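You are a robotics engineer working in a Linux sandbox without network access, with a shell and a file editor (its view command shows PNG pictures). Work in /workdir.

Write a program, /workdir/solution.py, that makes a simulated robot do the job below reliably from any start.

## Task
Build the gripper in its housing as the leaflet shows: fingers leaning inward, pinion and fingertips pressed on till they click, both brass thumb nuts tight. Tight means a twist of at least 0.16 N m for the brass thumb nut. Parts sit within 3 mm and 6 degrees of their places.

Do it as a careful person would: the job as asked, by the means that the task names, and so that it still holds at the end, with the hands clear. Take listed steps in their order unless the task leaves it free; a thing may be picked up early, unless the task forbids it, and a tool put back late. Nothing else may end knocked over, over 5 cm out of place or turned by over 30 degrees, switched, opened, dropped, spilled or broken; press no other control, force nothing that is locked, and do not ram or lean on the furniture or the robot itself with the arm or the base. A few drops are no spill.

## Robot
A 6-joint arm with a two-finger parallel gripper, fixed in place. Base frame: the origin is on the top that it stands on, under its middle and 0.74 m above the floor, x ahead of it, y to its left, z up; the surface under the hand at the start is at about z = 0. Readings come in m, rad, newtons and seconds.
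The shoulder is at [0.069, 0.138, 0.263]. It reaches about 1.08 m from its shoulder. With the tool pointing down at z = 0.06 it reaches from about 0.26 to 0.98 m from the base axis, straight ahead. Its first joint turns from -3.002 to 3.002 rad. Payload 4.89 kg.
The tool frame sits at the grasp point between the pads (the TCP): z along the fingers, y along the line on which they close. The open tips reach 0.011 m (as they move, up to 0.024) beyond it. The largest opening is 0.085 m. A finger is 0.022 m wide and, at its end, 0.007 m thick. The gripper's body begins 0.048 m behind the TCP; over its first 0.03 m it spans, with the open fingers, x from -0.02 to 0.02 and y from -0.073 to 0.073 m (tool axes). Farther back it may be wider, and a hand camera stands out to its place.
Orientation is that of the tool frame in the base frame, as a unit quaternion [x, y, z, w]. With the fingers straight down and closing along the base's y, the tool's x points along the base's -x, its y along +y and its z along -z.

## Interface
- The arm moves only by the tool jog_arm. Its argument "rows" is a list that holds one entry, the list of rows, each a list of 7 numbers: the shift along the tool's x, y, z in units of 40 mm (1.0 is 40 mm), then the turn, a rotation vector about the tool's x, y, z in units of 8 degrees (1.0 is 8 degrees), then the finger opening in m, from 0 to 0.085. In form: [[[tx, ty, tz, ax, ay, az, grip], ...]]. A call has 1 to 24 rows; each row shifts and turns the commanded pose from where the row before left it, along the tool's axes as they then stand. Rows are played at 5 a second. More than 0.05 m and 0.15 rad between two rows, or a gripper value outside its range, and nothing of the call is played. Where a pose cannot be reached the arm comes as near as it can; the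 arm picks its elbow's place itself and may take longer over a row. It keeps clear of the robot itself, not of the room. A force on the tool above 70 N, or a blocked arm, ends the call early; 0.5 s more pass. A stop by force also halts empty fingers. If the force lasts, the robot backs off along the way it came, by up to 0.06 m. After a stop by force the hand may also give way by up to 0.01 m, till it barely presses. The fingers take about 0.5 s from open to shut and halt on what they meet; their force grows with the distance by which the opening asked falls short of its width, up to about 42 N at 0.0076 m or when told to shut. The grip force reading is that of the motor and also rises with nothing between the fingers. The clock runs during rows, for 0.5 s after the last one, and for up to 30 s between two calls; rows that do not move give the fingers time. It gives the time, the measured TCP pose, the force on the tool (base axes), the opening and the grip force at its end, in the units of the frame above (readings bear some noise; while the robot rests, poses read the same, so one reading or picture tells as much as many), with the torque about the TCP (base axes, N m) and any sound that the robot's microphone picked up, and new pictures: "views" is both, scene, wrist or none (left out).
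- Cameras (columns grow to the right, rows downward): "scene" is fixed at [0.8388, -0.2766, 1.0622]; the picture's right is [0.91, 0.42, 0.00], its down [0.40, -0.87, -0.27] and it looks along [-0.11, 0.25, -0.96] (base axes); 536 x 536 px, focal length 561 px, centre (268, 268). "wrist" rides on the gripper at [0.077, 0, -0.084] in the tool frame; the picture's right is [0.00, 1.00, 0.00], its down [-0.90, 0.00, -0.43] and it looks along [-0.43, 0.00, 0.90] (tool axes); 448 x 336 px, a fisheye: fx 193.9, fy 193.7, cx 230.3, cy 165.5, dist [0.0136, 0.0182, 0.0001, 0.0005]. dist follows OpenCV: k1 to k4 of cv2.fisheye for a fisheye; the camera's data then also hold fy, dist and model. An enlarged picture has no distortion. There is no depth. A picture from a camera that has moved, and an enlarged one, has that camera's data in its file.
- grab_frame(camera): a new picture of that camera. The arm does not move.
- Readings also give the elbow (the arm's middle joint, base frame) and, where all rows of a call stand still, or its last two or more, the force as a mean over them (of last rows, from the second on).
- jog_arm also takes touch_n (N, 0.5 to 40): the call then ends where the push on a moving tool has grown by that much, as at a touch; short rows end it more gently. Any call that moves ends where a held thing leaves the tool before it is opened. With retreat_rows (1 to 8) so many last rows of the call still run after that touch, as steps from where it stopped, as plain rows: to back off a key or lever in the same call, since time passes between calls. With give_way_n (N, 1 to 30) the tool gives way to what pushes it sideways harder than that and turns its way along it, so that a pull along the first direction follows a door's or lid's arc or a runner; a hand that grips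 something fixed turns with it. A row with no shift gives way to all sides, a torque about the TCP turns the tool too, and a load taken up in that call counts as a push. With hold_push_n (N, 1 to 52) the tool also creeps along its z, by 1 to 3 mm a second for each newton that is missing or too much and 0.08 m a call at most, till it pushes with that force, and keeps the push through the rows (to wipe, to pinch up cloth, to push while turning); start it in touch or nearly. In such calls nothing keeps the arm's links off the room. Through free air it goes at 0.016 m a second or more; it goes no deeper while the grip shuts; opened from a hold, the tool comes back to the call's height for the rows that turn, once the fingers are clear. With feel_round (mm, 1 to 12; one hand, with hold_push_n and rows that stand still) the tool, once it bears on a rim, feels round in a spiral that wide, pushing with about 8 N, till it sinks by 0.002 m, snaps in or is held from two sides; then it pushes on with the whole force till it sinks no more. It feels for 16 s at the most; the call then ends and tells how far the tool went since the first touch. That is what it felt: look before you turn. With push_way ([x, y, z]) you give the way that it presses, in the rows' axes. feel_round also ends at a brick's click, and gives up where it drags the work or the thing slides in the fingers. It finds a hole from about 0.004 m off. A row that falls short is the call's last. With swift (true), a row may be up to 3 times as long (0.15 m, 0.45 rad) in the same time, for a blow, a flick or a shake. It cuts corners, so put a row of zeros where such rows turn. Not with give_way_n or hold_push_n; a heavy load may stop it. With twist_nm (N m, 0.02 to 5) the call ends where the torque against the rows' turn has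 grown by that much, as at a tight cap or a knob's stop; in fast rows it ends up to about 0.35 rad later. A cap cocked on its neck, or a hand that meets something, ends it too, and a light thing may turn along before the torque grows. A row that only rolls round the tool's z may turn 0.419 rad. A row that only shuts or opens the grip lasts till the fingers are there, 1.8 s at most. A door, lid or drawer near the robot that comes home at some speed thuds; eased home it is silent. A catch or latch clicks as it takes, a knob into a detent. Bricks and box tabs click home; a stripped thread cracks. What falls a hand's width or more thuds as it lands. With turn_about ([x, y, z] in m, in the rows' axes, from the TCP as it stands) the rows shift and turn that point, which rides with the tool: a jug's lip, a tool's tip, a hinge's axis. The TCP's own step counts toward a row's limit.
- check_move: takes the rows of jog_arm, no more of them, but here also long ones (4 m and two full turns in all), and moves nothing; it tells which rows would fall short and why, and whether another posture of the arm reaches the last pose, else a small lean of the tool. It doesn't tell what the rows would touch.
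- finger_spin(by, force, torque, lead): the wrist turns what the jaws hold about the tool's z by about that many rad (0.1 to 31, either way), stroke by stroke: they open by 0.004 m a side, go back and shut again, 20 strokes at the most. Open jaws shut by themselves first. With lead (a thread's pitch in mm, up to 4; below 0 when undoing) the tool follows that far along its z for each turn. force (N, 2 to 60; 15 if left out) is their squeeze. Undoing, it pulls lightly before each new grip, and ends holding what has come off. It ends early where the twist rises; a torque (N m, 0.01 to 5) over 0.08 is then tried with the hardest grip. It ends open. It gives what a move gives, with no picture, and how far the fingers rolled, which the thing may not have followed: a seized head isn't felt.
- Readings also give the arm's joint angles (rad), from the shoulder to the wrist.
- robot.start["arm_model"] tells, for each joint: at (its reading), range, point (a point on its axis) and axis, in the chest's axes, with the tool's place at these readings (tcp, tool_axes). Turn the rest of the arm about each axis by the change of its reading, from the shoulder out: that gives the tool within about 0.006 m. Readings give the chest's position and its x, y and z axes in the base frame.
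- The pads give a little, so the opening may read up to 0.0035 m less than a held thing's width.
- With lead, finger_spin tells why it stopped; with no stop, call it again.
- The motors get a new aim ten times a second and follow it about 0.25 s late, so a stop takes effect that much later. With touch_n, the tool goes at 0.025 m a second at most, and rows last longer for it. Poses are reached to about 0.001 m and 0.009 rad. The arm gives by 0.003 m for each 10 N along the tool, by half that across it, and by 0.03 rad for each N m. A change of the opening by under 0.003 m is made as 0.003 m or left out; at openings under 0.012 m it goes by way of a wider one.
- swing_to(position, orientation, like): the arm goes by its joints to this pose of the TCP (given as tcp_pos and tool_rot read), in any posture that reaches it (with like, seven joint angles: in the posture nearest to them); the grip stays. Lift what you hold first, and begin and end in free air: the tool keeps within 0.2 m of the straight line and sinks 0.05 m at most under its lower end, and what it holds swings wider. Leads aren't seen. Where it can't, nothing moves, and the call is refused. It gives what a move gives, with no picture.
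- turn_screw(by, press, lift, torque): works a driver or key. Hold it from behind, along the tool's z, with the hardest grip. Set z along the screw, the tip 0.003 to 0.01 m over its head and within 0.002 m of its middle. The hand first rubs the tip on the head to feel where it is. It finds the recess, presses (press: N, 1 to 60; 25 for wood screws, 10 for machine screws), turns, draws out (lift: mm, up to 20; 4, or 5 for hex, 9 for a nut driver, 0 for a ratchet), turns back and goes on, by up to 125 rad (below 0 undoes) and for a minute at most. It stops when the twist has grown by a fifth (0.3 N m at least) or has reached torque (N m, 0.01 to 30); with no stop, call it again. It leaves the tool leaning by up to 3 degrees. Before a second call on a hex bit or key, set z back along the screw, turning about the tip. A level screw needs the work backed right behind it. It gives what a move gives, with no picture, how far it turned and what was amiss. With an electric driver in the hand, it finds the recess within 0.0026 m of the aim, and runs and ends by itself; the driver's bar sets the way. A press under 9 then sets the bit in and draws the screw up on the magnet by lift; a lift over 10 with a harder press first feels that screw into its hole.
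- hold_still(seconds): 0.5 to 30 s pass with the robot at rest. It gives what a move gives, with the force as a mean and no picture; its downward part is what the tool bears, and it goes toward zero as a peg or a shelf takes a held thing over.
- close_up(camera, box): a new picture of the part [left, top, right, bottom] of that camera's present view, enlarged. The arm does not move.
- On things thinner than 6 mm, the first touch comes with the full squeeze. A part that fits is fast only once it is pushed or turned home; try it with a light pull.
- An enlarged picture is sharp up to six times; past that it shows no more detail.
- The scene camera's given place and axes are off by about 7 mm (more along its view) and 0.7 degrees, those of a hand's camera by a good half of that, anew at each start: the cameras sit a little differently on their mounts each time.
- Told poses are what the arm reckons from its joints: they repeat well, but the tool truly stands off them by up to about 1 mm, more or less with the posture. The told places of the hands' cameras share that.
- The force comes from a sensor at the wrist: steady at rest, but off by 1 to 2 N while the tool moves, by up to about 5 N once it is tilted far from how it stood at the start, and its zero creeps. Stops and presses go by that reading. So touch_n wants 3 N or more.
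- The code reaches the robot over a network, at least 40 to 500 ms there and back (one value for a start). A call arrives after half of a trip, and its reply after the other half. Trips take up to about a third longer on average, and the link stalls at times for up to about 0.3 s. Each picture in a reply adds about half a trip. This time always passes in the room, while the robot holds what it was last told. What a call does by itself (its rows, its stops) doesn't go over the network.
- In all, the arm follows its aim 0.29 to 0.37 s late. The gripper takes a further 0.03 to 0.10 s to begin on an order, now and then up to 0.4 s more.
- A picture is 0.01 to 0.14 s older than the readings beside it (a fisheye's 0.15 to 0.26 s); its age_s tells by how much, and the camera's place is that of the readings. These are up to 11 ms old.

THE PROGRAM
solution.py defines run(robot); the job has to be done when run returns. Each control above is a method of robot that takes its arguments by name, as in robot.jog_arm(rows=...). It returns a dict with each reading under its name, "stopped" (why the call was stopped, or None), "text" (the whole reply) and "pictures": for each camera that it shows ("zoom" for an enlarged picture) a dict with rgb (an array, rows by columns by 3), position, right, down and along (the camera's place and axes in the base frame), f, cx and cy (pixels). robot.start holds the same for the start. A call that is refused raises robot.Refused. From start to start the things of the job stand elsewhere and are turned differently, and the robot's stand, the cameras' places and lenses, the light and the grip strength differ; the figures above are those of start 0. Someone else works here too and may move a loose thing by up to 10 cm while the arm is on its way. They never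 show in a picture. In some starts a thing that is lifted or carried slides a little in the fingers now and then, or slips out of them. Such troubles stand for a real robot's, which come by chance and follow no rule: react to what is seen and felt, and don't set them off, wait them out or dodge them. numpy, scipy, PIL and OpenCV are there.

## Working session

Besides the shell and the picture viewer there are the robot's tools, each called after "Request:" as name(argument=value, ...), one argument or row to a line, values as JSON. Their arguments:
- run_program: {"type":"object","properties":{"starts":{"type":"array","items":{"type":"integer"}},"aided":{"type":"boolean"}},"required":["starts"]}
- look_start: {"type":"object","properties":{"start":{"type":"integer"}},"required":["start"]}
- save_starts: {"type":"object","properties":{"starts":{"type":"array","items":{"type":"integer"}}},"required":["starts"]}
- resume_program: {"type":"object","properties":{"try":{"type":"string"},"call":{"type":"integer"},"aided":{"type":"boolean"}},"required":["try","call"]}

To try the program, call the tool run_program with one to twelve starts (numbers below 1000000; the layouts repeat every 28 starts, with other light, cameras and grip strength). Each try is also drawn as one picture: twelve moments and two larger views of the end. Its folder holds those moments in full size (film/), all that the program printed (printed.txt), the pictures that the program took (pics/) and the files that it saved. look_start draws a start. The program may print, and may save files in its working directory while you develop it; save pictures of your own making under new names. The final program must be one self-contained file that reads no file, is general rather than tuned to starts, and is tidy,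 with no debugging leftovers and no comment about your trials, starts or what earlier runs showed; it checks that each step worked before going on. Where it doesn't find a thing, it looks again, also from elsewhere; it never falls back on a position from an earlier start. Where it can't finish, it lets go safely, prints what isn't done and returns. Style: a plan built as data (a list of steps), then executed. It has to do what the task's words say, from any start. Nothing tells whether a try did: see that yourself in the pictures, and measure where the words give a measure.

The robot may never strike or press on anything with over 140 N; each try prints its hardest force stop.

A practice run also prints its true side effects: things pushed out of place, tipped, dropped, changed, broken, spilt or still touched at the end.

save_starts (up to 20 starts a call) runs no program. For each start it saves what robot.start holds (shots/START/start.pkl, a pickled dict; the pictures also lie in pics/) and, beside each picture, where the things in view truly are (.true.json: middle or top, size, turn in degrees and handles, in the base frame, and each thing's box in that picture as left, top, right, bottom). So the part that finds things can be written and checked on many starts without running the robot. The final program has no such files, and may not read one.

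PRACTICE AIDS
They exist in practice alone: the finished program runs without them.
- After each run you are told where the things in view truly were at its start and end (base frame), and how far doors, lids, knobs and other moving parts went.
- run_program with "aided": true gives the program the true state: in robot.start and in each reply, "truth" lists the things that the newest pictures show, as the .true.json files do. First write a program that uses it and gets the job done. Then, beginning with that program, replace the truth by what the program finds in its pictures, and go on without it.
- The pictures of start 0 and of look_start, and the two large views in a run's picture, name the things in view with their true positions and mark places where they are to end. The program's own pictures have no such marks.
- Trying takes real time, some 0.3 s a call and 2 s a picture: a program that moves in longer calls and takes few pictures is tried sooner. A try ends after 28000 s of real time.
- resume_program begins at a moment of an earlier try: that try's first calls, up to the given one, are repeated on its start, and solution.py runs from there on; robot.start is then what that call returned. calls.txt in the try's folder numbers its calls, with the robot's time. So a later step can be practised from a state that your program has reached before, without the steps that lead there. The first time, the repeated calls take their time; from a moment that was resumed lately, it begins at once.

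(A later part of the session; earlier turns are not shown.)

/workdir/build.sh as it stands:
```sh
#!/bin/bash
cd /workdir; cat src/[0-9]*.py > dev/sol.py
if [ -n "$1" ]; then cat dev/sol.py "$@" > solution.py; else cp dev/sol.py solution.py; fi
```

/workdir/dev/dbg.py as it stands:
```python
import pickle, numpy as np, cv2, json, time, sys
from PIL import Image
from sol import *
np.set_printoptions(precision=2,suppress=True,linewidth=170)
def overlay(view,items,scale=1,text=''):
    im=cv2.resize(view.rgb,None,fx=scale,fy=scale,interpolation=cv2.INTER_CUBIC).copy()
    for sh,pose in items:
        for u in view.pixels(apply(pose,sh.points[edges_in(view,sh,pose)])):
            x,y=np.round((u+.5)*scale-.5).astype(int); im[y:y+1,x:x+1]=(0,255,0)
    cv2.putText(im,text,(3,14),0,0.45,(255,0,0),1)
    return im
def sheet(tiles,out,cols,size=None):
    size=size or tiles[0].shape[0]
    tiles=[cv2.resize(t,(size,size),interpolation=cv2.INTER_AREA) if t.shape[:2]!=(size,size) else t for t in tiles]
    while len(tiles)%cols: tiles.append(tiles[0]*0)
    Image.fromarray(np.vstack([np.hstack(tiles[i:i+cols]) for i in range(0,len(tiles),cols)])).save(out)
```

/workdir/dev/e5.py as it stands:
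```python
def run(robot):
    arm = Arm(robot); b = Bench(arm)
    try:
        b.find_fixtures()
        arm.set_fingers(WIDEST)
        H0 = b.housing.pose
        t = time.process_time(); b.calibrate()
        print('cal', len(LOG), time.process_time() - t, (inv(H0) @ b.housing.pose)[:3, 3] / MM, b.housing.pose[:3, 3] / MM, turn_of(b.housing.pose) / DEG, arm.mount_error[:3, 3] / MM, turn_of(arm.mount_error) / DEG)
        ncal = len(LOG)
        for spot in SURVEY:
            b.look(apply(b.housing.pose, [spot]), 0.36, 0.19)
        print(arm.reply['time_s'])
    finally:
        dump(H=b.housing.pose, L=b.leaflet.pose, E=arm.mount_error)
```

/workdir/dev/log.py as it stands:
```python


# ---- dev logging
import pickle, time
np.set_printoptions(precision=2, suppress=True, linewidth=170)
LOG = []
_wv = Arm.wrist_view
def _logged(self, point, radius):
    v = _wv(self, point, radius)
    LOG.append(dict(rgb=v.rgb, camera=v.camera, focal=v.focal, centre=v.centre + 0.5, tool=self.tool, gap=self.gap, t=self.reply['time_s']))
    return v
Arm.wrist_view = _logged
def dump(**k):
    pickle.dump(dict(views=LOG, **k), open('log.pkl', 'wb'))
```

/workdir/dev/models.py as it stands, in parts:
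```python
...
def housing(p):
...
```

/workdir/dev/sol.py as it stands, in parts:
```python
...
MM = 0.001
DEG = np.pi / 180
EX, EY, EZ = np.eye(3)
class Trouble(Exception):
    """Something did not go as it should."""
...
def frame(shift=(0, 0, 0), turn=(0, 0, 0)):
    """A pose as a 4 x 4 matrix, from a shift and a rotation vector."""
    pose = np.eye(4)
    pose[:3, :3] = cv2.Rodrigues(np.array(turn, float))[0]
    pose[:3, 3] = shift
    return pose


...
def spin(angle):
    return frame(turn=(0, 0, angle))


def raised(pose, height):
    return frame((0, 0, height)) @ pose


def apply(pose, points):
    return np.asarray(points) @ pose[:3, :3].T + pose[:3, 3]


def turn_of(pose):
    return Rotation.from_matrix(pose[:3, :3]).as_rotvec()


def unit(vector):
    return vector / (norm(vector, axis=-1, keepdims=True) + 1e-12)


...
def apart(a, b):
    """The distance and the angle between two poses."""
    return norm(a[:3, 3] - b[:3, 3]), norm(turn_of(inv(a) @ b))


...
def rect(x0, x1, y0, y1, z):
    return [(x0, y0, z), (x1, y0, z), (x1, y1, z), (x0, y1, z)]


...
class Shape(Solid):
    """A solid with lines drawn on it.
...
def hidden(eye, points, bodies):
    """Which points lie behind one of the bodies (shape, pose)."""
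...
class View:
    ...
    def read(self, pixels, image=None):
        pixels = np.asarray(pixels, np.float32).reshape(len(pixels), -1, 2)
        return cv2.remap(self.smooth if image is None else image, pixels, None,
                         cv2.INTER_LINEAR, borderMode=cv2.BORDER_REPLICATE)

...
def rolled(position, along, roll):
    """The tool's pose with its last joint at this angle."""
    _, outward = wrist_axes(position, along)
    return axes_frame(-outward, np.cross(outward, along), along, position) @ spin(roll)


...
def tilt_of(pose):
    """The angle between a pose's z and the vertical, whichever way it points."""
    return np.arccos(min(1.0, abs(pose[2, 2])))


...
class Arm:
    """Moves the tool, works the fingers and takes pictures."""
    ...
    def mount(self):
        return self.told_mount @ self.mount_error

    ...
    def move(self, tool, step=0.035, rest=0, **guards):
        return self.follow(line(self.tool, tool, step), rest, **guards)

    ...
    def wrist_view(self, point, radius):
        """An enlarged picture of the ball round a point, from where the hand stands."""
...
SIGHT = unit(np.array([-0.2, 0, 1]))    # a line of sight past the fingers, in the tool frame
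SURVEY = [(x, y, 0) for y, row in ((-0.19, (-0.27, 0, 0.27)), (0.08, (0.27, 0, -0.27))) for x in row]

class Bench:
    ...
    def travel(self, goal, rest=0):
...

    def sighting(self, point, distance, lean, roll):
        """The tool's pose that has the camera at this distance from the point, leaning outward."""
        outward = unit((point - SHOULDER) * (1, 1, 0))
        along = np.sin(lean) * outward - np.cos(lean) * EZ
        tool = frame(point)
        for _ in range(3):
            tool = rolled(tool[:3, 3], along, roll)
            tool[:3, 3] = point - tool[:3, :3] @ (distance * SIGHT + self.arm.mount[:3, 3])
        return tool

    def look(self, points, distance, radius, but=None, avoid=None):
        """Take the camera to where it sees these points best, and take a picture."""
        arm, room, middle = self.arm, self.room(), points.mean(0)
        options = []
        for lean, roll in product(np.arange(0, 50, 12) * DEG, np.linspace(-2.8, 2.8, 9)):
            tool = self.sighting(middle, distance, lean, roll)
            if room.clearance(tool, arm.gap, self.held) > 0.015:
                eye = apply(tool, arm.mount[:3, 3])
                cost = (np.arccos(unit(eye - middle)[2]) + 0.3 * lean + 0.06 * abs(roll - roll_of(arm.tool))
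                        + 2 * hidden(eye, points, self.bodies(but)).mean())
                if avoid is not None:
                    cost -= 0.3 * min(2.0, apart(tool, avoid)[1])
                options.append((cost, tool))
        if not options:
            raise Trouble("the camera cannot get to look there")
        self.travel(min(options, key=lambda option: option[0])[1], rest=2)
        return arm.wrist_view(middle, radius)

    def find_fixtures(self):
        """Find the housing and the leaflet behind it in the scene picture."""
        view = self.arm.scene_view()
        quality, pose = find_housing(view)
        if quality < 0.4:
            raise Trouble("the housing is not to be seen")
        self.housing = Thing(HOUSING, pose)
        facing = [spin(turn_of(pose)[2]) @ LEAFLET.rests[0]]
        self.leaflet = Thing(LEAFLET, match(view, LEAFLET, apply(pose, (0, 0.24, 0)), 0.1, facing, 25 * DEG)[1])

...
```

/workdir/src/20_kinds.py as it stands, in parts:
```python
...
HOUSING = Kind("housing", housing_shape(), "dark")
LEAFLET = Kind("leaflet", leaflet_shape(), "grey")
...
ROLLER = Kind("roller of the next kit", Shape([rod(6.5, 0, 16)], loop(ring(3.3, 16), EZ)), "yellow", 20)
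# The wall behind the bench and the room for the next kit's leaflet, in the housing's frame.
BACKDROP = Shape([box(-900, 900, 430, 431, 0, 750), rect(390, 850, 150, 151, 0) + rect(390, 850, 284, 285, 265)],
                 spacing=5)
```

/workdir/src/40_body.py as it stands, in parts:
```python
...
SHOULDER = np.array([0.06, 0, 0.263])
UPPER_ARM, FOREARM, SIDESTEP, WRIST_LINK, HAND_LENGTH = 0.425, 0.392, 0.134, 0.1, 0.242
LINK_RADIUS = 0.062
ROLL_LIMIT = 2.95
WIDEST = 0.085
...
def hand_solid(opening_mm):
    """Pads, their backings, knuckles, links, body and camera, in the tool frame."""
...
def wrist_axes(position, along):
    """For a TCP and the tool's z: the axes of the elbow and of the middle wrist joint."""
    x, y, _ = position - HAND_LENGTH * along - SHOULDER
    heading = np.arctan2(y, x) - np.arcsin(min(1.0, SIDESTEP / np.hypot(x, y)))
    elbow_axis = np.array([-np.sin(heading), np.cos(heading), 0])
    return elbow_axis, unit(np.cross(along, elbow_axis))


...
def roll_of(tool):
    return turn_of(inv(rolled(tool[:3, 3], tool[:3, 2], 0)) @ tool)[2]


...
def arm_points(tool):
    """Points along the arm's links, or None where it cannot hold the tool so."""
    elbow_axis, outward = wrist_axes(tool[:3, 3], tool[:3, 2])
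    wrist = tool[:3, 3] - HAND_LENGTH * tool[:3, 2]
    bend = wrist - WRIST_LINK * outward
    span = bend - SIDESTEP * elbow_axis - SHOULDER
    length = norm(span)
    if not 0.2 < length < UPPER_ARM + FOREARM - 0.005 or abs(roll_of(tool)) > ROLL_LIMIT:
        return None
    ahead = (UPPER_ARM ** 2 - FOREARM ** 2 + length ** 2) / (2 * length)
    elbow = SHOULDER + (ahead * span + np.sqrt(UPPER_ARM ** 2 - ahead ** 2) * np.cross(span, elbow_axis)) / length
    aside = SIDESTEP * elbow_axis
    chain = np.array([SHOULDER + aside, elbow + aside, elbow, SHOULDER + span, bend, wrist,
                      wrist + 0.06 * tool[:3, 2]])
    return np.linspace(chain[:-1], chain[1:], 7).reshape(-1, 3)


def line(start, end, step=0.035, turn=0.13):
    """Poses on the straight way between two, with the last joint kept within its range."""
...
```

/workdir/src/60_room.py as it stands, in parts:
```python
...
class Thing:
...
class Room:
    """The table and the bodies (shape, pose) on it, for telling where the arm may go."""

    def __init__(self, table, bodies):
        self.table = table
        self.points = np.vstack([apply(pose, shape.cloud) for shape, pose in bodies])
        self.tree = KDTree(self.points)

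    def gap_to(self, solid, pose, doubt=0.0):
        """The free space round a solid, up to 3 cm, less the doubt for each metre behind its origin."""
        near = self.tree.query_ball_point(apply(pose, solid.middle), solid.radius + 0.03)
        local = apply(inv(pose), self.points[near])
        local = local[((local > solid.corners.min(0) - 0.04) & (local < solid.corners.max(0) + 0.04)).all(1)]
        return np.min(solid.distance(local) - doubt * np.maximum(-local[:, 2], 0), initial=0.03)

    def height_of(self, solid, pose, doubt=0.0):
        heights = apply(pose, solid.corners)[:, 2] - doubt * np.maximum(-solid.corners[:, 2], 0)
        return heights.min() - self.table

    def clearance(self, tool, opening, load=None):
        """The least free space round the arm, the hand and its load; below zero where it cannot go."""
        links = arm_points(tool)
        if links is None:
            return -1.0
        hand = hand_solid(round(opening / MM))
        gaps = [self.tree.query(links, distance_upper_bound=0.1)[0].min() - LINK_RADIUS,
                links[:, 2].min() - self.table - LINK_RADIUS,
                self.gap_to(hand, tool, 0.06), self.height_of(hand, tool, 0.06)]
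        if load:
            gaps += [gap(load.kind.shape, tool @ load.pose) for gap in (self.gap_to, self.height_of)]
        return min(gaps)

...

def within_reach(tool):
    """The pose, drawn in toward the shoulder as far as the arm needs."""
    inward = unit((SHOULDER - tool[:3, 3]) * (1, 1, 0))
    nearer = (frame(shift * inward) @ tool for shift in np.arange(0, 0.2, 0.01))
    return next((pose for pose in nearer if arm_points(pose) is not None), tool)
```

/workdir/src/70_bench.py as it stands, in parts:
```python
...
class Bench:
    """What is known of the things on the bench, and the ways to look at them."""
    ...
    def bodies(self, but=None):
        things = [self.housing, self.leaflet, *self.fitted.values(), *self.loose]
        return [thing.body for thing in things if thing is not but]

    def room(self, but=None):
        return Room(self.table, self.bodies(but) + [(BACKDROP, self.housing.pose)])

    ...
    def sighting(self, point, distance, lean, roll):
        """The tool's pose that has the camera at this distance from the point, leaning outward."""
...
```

Request:
resume_program(
  try="009_start23",
  call=4,
)

```text
start 23: the program ran to its end; ended at 11 s after 2 calls; force stops 0; side effects: none; picture: runs/012_start23/film.png
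truly, at the start (base frame, m): servo middle [0.58, -0.267, 0.022], turned 171.0 degrees; toothed rack middle [0.894, -0.258, 0.016], turned 148.0 degrees; gripper finger middle [0.52, -0.213, 0.032], turned -58.0 degrees; toothed rack middle [1.008, -0.419, 0.016], turned -128.0 degrees; gripper finger middle [0.672, -0.252, 0.032], turned 14.0 degrees; cover plate middle [0.86, -0.123, 0.009], turned 159.0 degrees; pinion middle [0.715, -0.049, 0.005], turned -155.0 degrees; fingertip middle [0.606, -0.133, 0.008], turned 13.0 degrees; fingertip middle [0.45, -0.142, 0.008], turned -68.0 degrees; brass thumb nut middle [0.665, -0.307, 0.007], turned -75.0 degrees; brass thumb nut middle [0.959, 0.007, 0.007], turned -47.0 degrees
truly, at the end (base frame, m): servo middle [0.58, -0.267, 0.022], turned 171.0 degrees; toothed rack middle [0.894, -0.258, 0.016], turned 148.0 degrees; gripper finger middle [0.52, -0.213, 0.032], turned -58.0 degrees; toothed rack middle [1.008, -0.419, 0.016], turned -128.0 degrees; gripper finger middle [0.672, -0.252, 0.032], turned 14.0 degrees; cover plate middle [0.86, -0.123, 0.009], turned 159.0 degrees; pinion middle [0.715, -0.049, 0.005], turned -155.0 degrees; fingertip middle [0.606, -0.133, 0.008], turned 13.0 degrees; fingertip middle [0.45, -0.142, 0.008], turned -68.0 degrees; brass thumb nut middle [0.665, -0.307, 0.007], turned -75.0 degrees; brass thumb nut middle [0.959, 0.007, 0.007], turned -47.0 degrees; leaflet middle [0.627, 0.096, 0.133], turned 0.0 degrees
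time_s: 9.2
tcp_pos: [0.3931, 0.0595, 0.4192]
tool_rot: [-0.514, 0.837, 0.002, -0.187]
force: [-3.0, 1.2, -0.3]
torque: [-0.06, -0.22, 0.12]
finger_gap: 0.0851
grasp_force: 0.0
joint angles: [-0.07, -0.206, 0.0, 1.785, 1.269, 1.784, -1.138]
elbow: [-0.0261, 0.0131, 0.679]
the upper arm leant on something, up to 85 N
chest position: [0.0002, -0.0001, 0.263]
chest axes: [[1.0, 0.0, -0.0004], [0.0, 1.0, 0.0011], [0.0004, -0.0011, 1.0]]
hardest press of base, trunk or arm so far: 85 N
stops so far: 1
stopped: the arm was blocked (upper arm on something outside); the commanded pose is now the measured one
time_s: 10.4
tcp_pos: [0.423, 0.0542, 0.4223]
tool_rot: [-0.508, 0.844, 0.008, -0.171]
force: [0.0, -0.3, 0.0]
torque: [0.08, 0.01, 0.02]
finger_gap: 0.0851
grasp_force: 0.1
joint angles: [-0.094, -0.15, 0.0, 1.733, 1.293, 1.761, -1.15]
elbow: [-0.003, 0.013, 0.6829]
joints allow a turn about the tool's z of: [4.189, -1.92]
the upper arm leant on something, up to 62 N
chest position: [0.0001, -0.0, 0.263]
chest axes: [[1.0, 0.0, -0.0001], [0.0, 1.0, 0.0004], [0.0001, -0.0004, 1.0]]
hardest press
```

```bash
cd /workdir && cat > dev/e6.py <<'E'
def run(robot):
    arm = Arm(robot)
    def go(p, z, r):
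        print(arm.move(rolled(np.array(p), unit(np.array(z, float)), r)), np.array(arm.reply['joint angles']))
    go([0.5, 0.06, 0.42], [0, 0, -1], -1.1)
    go([0.6, -0.15, 0.42], [0, 0, -1], -1.1)
    go([0.6, -0.1, 0.5], [-0.3, 0.9, -0.2], -1.57)
    robot.grab_frame(camera='wrist')
    go([0.6, -0.1, 0.5], [-0.3, 0.9, -0.2], 1.57)
    robot.grab_frame(camera='wrist')
E
./build.sh dev/log.py dev/e6.py
```

```text
(no output)
```

Request:
resume_program(
  try="009_start23",
  call=4,
)

```text
start 23: the program crashed; ended at 9 s after 0 calls; force stops 0; side effects: none; picture: runs/013_start23/film.png
truly, at the start (base frame, m): servo middle [0.58, -0.267, 0.022], turned 171.0 degrees; toothed rack middle [0.894, -0.258, 0.016], turned 148.0 degrees; gripper finger middle [0.52, -0.213, 0.032], turned -58.0 degrees; toothed rack middle [1.008, -0.419, 0.016], turned -128.0 degrees; gripper finger middle [0.672, -0.252, 0.032], turned 14.0 degrees; cover plate middle [0.86, -0.123, 0.009], turned 159.0 degrees; pinion middle [0.715, -0.049, 0.005], turned -155.0 degrees; fingertip middle [0.606, -0.133, 0.008], turned 13.0 degrees; fingertip middle [0.45, -0.142, 0.008], turned -68.0 degrees; brass thumb nut middle [0.665, -0.307, 0.007], turned -75.0 degrees; brass thumb nut middle [0.959, 0.007, 0.007], turned -47.0 degrees
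truly, at the end (base frame, m): servo middle [0.58, -0.267, 0.022], turned 171.0 degrees; toothed rack middle [0.894, -0.258, 0.016], turned 148.0 degrees; gripper finger middle [0.52, -0.213, 0.032], turned -58.0 degrees; toothed rack middle [1.008, -0.419, 0.016], turned -128.0 degrees; gripper finger middle [0.672, -0.252, 0.032], turned 14.0 degrees; cover plate middle [0.86, -0.123, 0.009], turned 159.0 degrees; pinion middle [0.715, -0.049, 0.005], turned -155.0 degrees; fingertip middle [0.606, -0.133, 0.008], turned 13.0 degrees; fingertip middle [0.45, -0.142, 0.008], turned -68.0 degrees; brass thumb nut middle [0.665, -0.307, 0.007], turned -75.0 degrees; brass thumb nut middle [0.959, 0.007, 0.007], turned -47.0 degrees; leaflet middle [0.627, 0.096, 0.133], turned 0.0 degrees
Traceback (most recent call last):
  File "solution.py", line 931, in run
    arm = Arm(robot)
  File "solution.py", line 702, in __init__
    self.told_mount = inv(self.tool) @ camera_pose(self.lenses["wrist"])
                                                   ~~~~~~~~~~~^^^^^^^^^
KeyError: 'wrist'
```

```bash
cd /workdir && sed -i 's/^    arm = Arm(robot)/    robot.start["pictures"] = robot.grab_frame(camera="wrist")["pictures"]; arm = Arm(robot)/' dev/e6.py && ./build.sh dev/log.py dev/e6.py
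```

```text
(no output)
```

Request:
resume_program(
  try="009_start23",
  call=4,
)

```text
start 23: the program ran to its end; ended at 15 s after 7 calls; force stops 0; side effects: pressed on wally- with the arm or base; picture: runs/014_start23/film.png
truly, at the start (base frame, m): servo middle [0.58, -0.267, 0.022], turned 171.0 degrees; toothed rack middle [0.894, -0.258, 0.016], turned 148.0 degrees; gripper finger middle [0.52, -0.213, 0.032], turned -58.0 degrees; toothed rack middle [1.008, -0.419, 0.016], turned -128.0 degrees; gripper finger middle [0.672, -0.252, 0.032], turned 14.0 degrees; cover plate middle [0.86, -0.123, 0.009], turned 159.0 degrees; pinion middle [0.715, -0.049, 0.005], turned -155.0 degrees; fingertip middle [0.606, -0.133, 0.008], turned 13.0 degrees; fingertip middle [0.45, -0.142, 0.008], turned -68.0 degrees; brass thumb nut middle [0.665, -0.307, 0.007], turned -75.0 degrees; brass thumb nut middle [0.959, 0.007, 0.007], turned -47.0 degrees
truly, at the end (base frame, m): servo middle [0.58, -0.267, 0.022], turned 171.0 degrees; toothed rack middle [0.894, -0.258, 0.016], turned 148.0 degrees; gripper finger middle [0.52, -0.213, 0.032], turned -58.0 degrees; toothed rack middle [1.008, -0.419, 0.016], turned -128.0 degrees; gripper finger middle [0.672, -0.252, 0.032], turned 14.0 degrees; cover plate middle [0.86, -0.123, 0.009], turned 159.0 degrees; pinion middle [0.715, -0.049, 0.005], turned -155.0 degrees; fingertip middle [0.606, -0.133, 0.008], turned 13.0 degrees; fingertip middle [0.45, -0.142, 0.008], turned -68.0 degrees; brass thumb nut middle [0.665, -0.307, 0.007], turned -75.0 degrees; brass thumb nut middle [0.959, 0.007, 0.007], turned -47.0 degrees; leaflet middle [0.627, 0.096, 0.133], turned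 0.0 degrees
stopped in row 2: the arm was blocked (upper arm on something outside); the commanded pose is now the measured one [-0.07 -0.2   0.    1.78  1.28  1.78 -1.15]
stopped in row 2: the arm was blocked (upper arm on something outside); the commanded pose is now the measured one [-0.07 -0.2   0.    1.78  1.28  1.78 -1.15]
stopped in row 2: the arm was blocked (upper arm on something outside); the commanded pose is now the measured one [-0.07 -0.21  0.    1.78  1.28  1.77 -1.15]
stopped in row 2: the arm was blocked (upper arm on something outside); the commanded pose is now the measured one [-0.08 -0.21  0.    1.78  1.28  1.77 -1.16]
```

```bash
cd /workdir && ls runs/012_start23/pics runs/014_start23/pics; python3 - <<'E'
import json,cv2,numpy as np,glob
tiles=[]
for f in sorted(glob.glob('/workdir/runs/012_start23/pics/*wrist.png'))[-1:]+['/workdir/shots/23/pics/000_wrist.png']:
    d=json.load(open(f[:-4]+'.json')); im=cv2.resize(cv2.imread(f),None,fx=1.8,fy=1.8,interpolation=cv2.INTER_CUBIC)
    R=np.array([d['right'],d['down'],d['along']]); p=np.array(d['position'])
    def pr(P):
        q=(np.array(P)-p)@R.T; th=np.arctan2(np.hypot(q[:,0],q[:,1]),q[:,2]); k=d['dist']; td=th*(1+k[0]*th**2+k[1]*th**4+k[2]*th**6+k[3]*th**8)
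        return 1.8*(np.array([d['cx'],d['cy']])+d['f']*td[:,None]*q[:,:2]/np.hypot(q[:,0],q[:,1])[:,None])
    for y,c in ((0.28,(0,0,255)),(0.218,(0,255,0))):
        cv2.polylines(im,[pr([(x,y,0) for x in np.linspace(-.3,.8,30)]).astype(np.int32)],False,c,1)
    cv2.polylines(im,[pr([(0.06+.06*np.cos(a),0.218,0.263+.06*np.sin(a)) for a in np.linspace(0,6.3,30)]).astype(np.int32)],False,(255,255,0),1)
    tiles.append(im)
cv2.imwrite('/tmp/m.png',np.hstack(tiles))
E
```

```text
runs/012_start23/pics:
006_wrist.json
006_wrist.png
007_wrist.json
007_wrist.png

runs/014_start23/pics:
006_wrist.json
006_wrist.png
011_wrist.json
011_wrist.png
013_wrist.json
013_wrist.png
```

View /tmp/m.png

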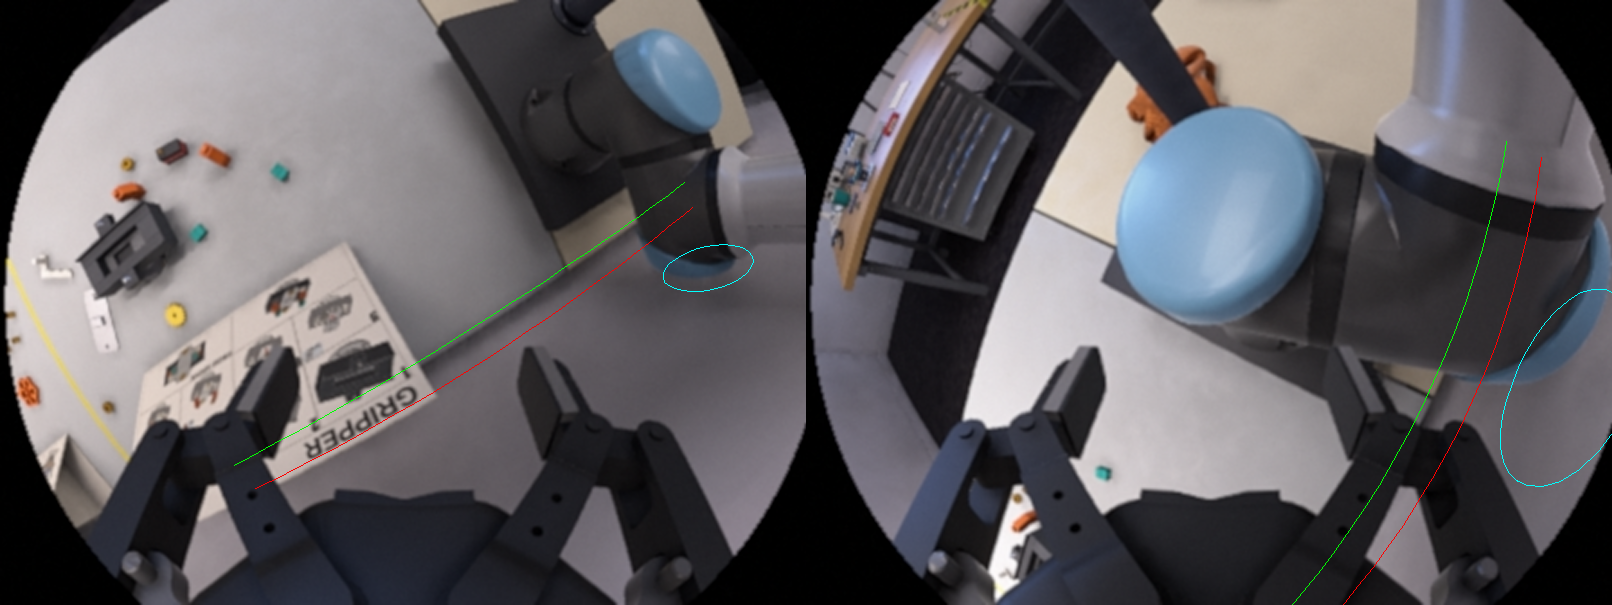

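```bash
cd /workdir && python3 - <<'E'
p='src/40_body.py'; s=open(p).read()
s=s.replace('''LINK_RADIUS = 0.062
''','''UPPER_ARM_SIDESTEP = 0.158
LINK_RADII = np.linspace([0.06, 0.06, 0.06, 0.05, 0.05, 0.05], [0.06, 0.06, 0.05, 0.05, 0.05, 0.045], 7).ravel()
''')
s=s.replace('''    aside = SIDESTEP * elbow_axis
''','''    aside = UPPER_ARM_SIDESTEP * elbow_axis
''')
s=s.replace('"""Points along the arm\'s links, or None','"""The centres of balls (LINK_RADII) that fill the arm\'s links, or None')
open(p,'w').write(s)
p='src/20_kinds.py'; s=open(p).read()
a=s.index('# The wall behind'); s=s[:a]+'''
# The bench, in the housing's frame: the wall behind it, and the room for the next kit's leaflet.
WALL = 0.37
NEXT_LEAFLET = Shape([rect(390, 850, 150, 151, 0) + rect(390, 850, 284, 285, 265)], spacing=4)


'''
open(p,'w').write(s)
p='src/60_room.py'; s=open(p).read()
s=s.replace('''    """The table and the bodies (shape, pose) on it, for telling where the arm may go."""

    def __init__(self, table, bodies):
        self.table = table
        self.points = np.vstack([apply(pose, shape.cloud) for shape, pose in bodies])
''','''    """The bench and the bodies (shape, pose) on it, for telling where the arm may go."""

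    def __init__(self, housing, bodies):
        self.table = housing[2, 3]
        self.backward = unit(housing[:3, 1] * (1, 1, 0))
        # A robot that stands close to the wall may come as near to it as its own shoulder must.
        self.wall = max(self.backward @ housing[:3, 3] + WALL,
                        self.backward @ SHOULDER + UPPER_ARM_SIDESTEP + LINK_RADII[0] + MM)
        self.points = np.vstack([apply(pose, shape.cloud) for shape, pose in [*bodies, (NEXT_LEAFLET, housing)]])
''')
a=s.index('    def clearance'); b=s.index('def within_reach')
s=s[:a]+'''    def wall_gap(self, tool):
        links = arm_points(tool)
        if links is None:
            return -1.0
        hand = apply(tool, hand_solid(round(WIDEST / MM)).corners)
        return self.wall - max((links @ self.backward + LINK_RADII).max(), (hand @ self.backward).max() + 0.01)

    def clearance(self, tool, opening, load=None, least_wall_gap=0.0):
        """The least free space round the arm, the hand and its load; below zero where it cannot go."""
        if self.wall_gap(tool) < least_wall_gap:
            return -1.0
        links, hand = arm_points(tool), hand_solid(round(opening / MM))
        links_free = np.minimum(self.tree.query(links, distance_upper_bound=0.1)[0], links[:, 2] - self.table)
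        gaps = [(links_free - LINK_RADII).min() - 0.01, self.gap_to(hand, tool, 0.06), self.height_of(hand, tool, 0.06)]
        if load:
            gaps += [gap(load.kind.shape, tool @ load.pose) for gap in (self.gap_to, self.height_of)]
        return min(gaps)

    def plain_route(self, start, goal, opening, load):
        """The lowest clear way up, across and down, as poses; None where there is none."""
        wall_gap = np.clip(self.wall_gap(start), -0.03, 0)
        ends = [self.clearance(end, opening, load, wall_gap) for end in (start, goal)]
        needed = np.clip(min(ends) - MM, -5 * MM, 15 * MM)
        lowest = max(start[2, 3], goal[2, 3])
        for height in np.arange(lowest, max(lowest, 0.4) + 0.01, 0.025):
            corners = [start, *(within_reach(raised(end, height - end[2, 3])) for end in (start, goal)), goal]
            legs = [line(a, b) for a, b in zip(corners, corners[1:]) if max(apart(a, b)) > 1e-4]
            if all(self.clearance(pose, opening, load, wall_gap) >= needed for leg in legs for pose in leg):
                return [pose for leg in legs for pose in leg + leg[-1:]]
        return None

    def route(self, start, goal, opening, load=None):
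        """A clear way, if need be by first stretching the arm out ahead."""
        poses = self.plain_route(start, goal, opening, load)
        if poses is not None:
            return poses
        elbow_axis, _ = wrist_axes(start[:3, 3], start[:3, 2])
        ahead = 0.5 * np.cross(elbow_axis, EZ) + SIDESTEP * elbow_axis + 0.08 * EZ
        for turn in sorted(np.arange(-40, 41, 2) * DEG, key=abs):
            via = rolled(SHOULDER + apply(spin(turn), ahead), -EZ, roll_of(start))
            first = self.plain_route(start, via, opening, load)
            second = first and self.plain_route(via, goal, opening, load)
            if second:
                return first + second
        return None


'''+s[b:]
open(p,'w').write(s)
p='src/70_bench.py'; s=open(p).read()
s=s.replace("Room(self.table, self.bodies(but) + [(BACKDROP, self.housing.pose)])","Room(self.housing.pose, self.bodies(but))")
open(p,'w').write(s)
E
./build.sh dev/log.py dev/e5.py; cd dev; python3 t3.py | awk '{print}' | egrep '^(3|12|13|22|23|0|2) '; python3 - <<'E'
from dbg import *
HL=pickle.load(open('HL28.pkl','rb')); i=23
s=pickle.load(open(f'../shots/{i}/start.pkl','rb')); H,L=HL[i]
class R: start=s
arm=Arm(R); b=Bench(arm); b.housing=Thing(HOUSING,H); b.leaflet=Thing(LEAFLET,L); room=b.room()
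r=room.route(arm.tool,b.sighting(apply(H,(0,0,.07)),0.24,0,-2.4),0.085)
print(turn_of(H)/DEG, room.wall,room.wall_gap(arm.tool))
for p in r[::2]:
    A=arm_points(p).reshape(7,6,3)[0]; print(p[:3,3],(A[:,1]*1000).round(),round(room.wall_gap(p)*1000,1))
E
```

```text
0 [-0.7   0.04] 0.030 [30, 30, 30, 30, 30, 30, 30] (25, np.float64(0.37), np.float64(0.03)) 0.0s
2 [ 0.66 -0.2 ] 0.030 [30, 30, 30, 30, 30, 30, 30] (28, np.float64(0.36), np.float64(0.03)) 0.1s
3 [-0.69  0.12] -1.000 [30, 30, 30, 30, 30, 30, 30] (27, np.float64(0.34), -1.0) 0.1s
12 [-0.69  0.13] 0.030 [30, 30, 30, 30, 30, 30, 30] (20, np.float64(0.28), np.float64(0.03)) 0.0s
13 [-0.67  0.13] 0.030 [30, 30, 30, 30, 30, 30, 30] (16, np.float64(0.34), np.float64(0.03)) 0.0s
22 [-0.71  0.07] -1.000 [30, 30, 30, 30, 30, 30, 30] (20, np.float64(0.29), np.float64(0.03)) 0.0s
23 [-0.64  0.16] -1.000 [30, 30, 30, 30, 30, 30, 30] (41, np.float64(0.35), -1.0) 0.3s
[ 0.   -0.    0.02] 0.2189753433388192 -0.005700050829305775
[0.16 0.06 0.35] [155. 106. -49.  24. 156. 172.] -3.2
[0.23 0.07 0.35] [157. 128. -28.  22. 154. 166.] 2.3
[0.29 0.08 0.35] [157. 143. -15.  18. 151. 159.] 1.6
[0.36 0.09 0.35] [158. 151.  -7.  13. 147. 152.] 1.2
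[0.43 0.1  0.35] [158. 156.  -2.   7. 141. 143.] 1.0
[0.5  0.11 0.35] [158. 158.  -0.   0. 134. 134.] 1.0
[0.56 0.13 0.35] [158. 158.  -0.  -7. 127. 125.] 1.0
[0.56 0.13 0.34] [158. 158.  -0.  -7. 127. 125.] 1.0
[0.57 0.11 0.34] [158. 157.  -1. -18. 116. 112.] 1.2
[0.58 0.09 0.34] [157. 154.  -3. -39.  94.  85.] 1.7
[0.6  0.06 0.34] [156. 150.  -6. -60.  72.  58.] 2.6
[0.61 0.03 0.34] [155. 145. -10. -82.  50.  31.] 3.8
[0.62 0.   0.34] [ 154.  138.  -15. -103.   27.    4.] 5.3
[ 0.64 -0.02  0.34] [ 152.  130.  -22. -124.    5.  -22.] 6.9
[ 0.65 -0.05  0.34] [ 150.  121.  -29. -146.  -19.  -49.] 8.6
[ 0.66 -0.08  0.34] [ 149.  111.  -38. -168.  -42.  -76.] 10.5
[ 0.68 -0.1   0.34] [ 147.   99.  -48. -190.  -66. -103.] 12.4
[ 0.69 -0.13  0.34] [ 145.   86.  -58. -213.  -90. -130.] 14.3
[ 0.69 -0.13  0.31] [ 145.   84.  -61. -213.  -90. -130.] 14.3
[ 0.69 -0.13  0.25] [ 145.   76.  -69. -213.  -90. -130.] 14.3
[ 0.69 -0.13  0.22] [ 145.   71.  -74. -213.  -90. -130.] 14.3
```

Request:
run_program(
  starts=[23],
)

```text
start 23: the program crashed; ended at 58 s after 27 calls; force stops 0; side effects: none; picture: runs/015_start23/film.png
truly, at the start (base frame, m): servo middle [0.58, -0.267, 0.022], turned 171.0 degrees; toothed rack middle [0.894, -0.258, 0.016], turned 148.0 degrees; gripper finger middle [0.52, -0.213, 0.032], turned -58.0 degrees; toothed rack middle [1.008, -0.419, 0.016], turned -128.0 degrees; gripper finger middle [0.672, -0.252, 0.032], turned 14.0 degrees; cover plate middle [0.86, -0.123, 0.009], turned 159.0 degrees; pinion middle [0.715, -0.049, 0.005], turned -155.0 degrees; fingertip middle [0.606, -0.133, 0.008], turned 13.0 degrees; fingertip middle [0.45, -0.142, 0.008], turned -68.0 degrees; brass thumb nut middle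 [0.665, -0.307, 0.007], turned -75.0 degrees; brass thumb nut middle [0.959, 0.007, 0.007], turned -47.0 degrees
truly, at the end (base frame, m): servo middle [0.58, -0.267, 0.022], turned 171.0 degrees; toothed rack middle [0.894, -0.258, 0.016], turned 148.0 degrees; gripper finger middle [0.52, -0.213, 0.032], turned -58.0 degrees; toothed rack middle [1.008, -0.419, 0.016], turned -128.0 degrees; gripper finger middle [0.672, -0.252, 0.032], turned 14.0 degrees; cover plate middle [0.86, -0.123, 0.009], turned 159.0 degrees; pinion middle [0.715, -0.049, 0.005], turned -155.0 degrees; fingertip middle [0.606, -0.133, 0.008], turned 13.0 degrees; fingertip middle [0.45, -0.142, 0.008], turned -68.0 degrees; brass thumb nut middle [0.665, -0.307, 0.007], turned -75.0 degrees; brass thumb nut middle [0.959, 0.007, 0.007], turned -47.0 degrees; leaflet middle [0.627, 0.096, 0.133], turned 0.0 degrees
cal 7 2.7033953320000004 [  8.04 -12.53   0.4 ] [ 709.74 -169.87    0.4 ] [ 0.06  0.01 -0.76] [ 3.22  0.68 -6.25] [-0.48 -0.46  0.85]
Traceback (most recent call last):
  File "solution.py", line 968, in run
    b.look(apply(b.housing.pose, [spot]), 0.36, 0.19)
    ~~~~~~^^^^^^^^^^^^^^^^^^^^^^^^^^^^^^^^^^^^^^^^^^^
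  File "solution.py", line 912, in look
    raise Trouble("the camera cannot get to look there")
<run_path>.Trouble: the camera cannot get to look there
```

```bash
cd /workdir && python3 - <<'E'
p='src/70_bench.py'; s=open(p).read()
a=s.index('    def sighting'); b=s.index('    def find_fixtures')
s=s[:a]+'''    def sighting(self, point, distance, lean, roll):
        """The tool's pose that has the camera at this distance from the point.

        The lean is a complex number: radians away from the shoulder, and to the left.
        """
        outward = unit((point - SHOULDER) * (1, 1, 0))
        along = -frame(turn=np.imag(lean) * outward + np.real(lean) * np.cross(outward, EZ))[:3, 2]
        tool = frame(point)
        for _ in range(3):
            tool = rolled(tool[:3, 3], along, roll)
            tool[:3, 3] = point - tool[:3, :3] @ (distance * SIGHT + self.arm.mount[:3, 3])
        return tool

    def look(self, points, distance, radius, but=None, avoid=None):
        """Take the camera to where it sees these points best, and take a picture."""
        arm, room, bodies, middle = self.arm, self.room(), self.bodies(but), points.mean(0)
        now = roll_of(arm.tool)

        def cost(tool):
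            eye = apply(tool, arm.mount[:3, 3])
            sameness = 0 if avoid is None else -min(2.0, apart(tool, avoid)[1])
            return (np.arccos(unit(eye - middle)[2]) + 0.3 * tilt_of(tool) + 0.06 * abs(roll_of(tool) - now)
                    + 2 * hidden(eye, points, bodies).mean() + 0.3 * sameness)

        tools = [self.sighting(middle, distance, lean, roll) for lean in LEANS for roll in np.linspace(-2.8, 2.8, 9)]
        tools = [tool for tool in tools if arm_points(tool) is not None]
        for tool in sorted(tools, key=cost):
            if room.clearance(tool, arm.gap, self.held) > 0.015:
                self.travel(tool, rest=2)
                return arm.wrist_view(middle, radius)
        raise Trouble("the camera cannot get to look there")

'''+s[b:]
s=s.replace('SURVEY = [',"LEANS = [0, 0.2, *(size * 1j ** quarter for size in (0.4, 0.7) for quarter in np.arange(0, 4, 0.5))]\nSURVEY = [")
open(p,'w').write(s)
E
./build.sh dev/log.py dev/e5.py; cd dev; cat > mock.py <<'E'
from dbg import *
import sol
HL=pickle.load(open('HL28.pkl','rb'))
def bench_for(i):
    s=pickle.load(open(f'../shots/{i}/start.pkl','rb')); H,L=HL[i]
    class R: start=s
    arm=Arm(R); b=Bench(arm); b.housing=Thing(HOUSING,H); b.leaflet=Thing(LEAFLET,L)
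    def follow(poses,rest=0,**k):
        for a,c in zip([arm.tool,*poses],poses):
            d,an=apart(a,c); assert d<0.05 and an<0.15,(d,an)
        if poses: arm.tool=poses[-1]
        arm.rows=getattr(arm,'rows',0)+len(poses)+rest
    arm.follow=follow; arm.wrist_view=lambda p,r: None
    return b
E
python3 - <<'E'
from mock import *
for i in range(28):
    b=bench_for(i); t=time.time(); o=[]
    b.travel(b.sighting(apply(b.housing.pose,(0,0,.07)),0.24,0,2.4))
    for spot in SURVEY:
        try:
            P=apply(b.housing.pose,[spot]); b.look(P,0.36,0.19); o.append(round(np.arccos(unit(apply(b.arm.tool,b.arm.mount[:3,3])-P[0])[2])/DEG))
        except Trouble as e: o.append(str(e))
    print(i,o,b.arm.rows,'%.1f'%(time.time()-t),end=' | ')
E
```

```text
0 [0, 1, 2, 2, 1, 1] 99 0.8 | 1 [1, 1, 2, 2, 1, 0] 109 0.7 | 2 [2, 1, 2, 0, 1, 2] 99 0.7 | 3 [0, 2, 12, 2, 1, 11] 104 0.9 | 4 [1, 1, 2, 12, 2, 0] 111 0.9 | 5 [2, 1, 2, 2, 1, 1] 99 0.8 | 6 [1, 1, 2, 12, 2, 0] 115 0.7 | 7 [1, 1, 2, 12, 2, 0] 105 0.7 | 8 [1, 1, 2, 2, 1, 1] 103 0.7 | 9 [1, 1, 2, 2, 1, 1] 107 0.8 | 10 [2, 1, 2, 2, 1, 0] 106 1.0 | 11 [0, 1, 12, 2, 1, 0] 105 0.8 | 12 [0, 2, 12, 2, 1, 11] 102 0.7 | 13 [0, 2, 2, 2, 1, 11] 107 0.7 | 14 [1, 1, 2, 2, 1, 0] 102 0.7 | 15 [1, 1, 2, 12, 2, 0] 106 0.7 | 16 [2, 1, 2, 0, 1, 2] 89 0.7 | 17 [2, 1, 2, 0, 1, 2] 93 0.7 | 18 [1, 1, 2, 12, 2, 0] 104 0.7 | 19 [1, 1, 2, 2, 1, 0] 105 0.7 | 20 [1, 1, 2, 12, 2, 1] 104 0.7 | 21 [2, 1, 1, 0, 1, 2] 86 0.7 | 22 [0, 2, 12, 2, 1, 1] 106 0.7 | 23 [0, 1, 2, 2, 1, 12] 127 1.0 | 24 [1, 1, 2, 2, 1, 1] 98 0.7 | 25 [1, 1, 2, 2, 1, 1] 102 0.7 | 26 [2, 1, 1, 0, 1, 2] 89 0.7 | 27 [0, 2, 12, 12, 2, 1] 97 0.7 | 
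```

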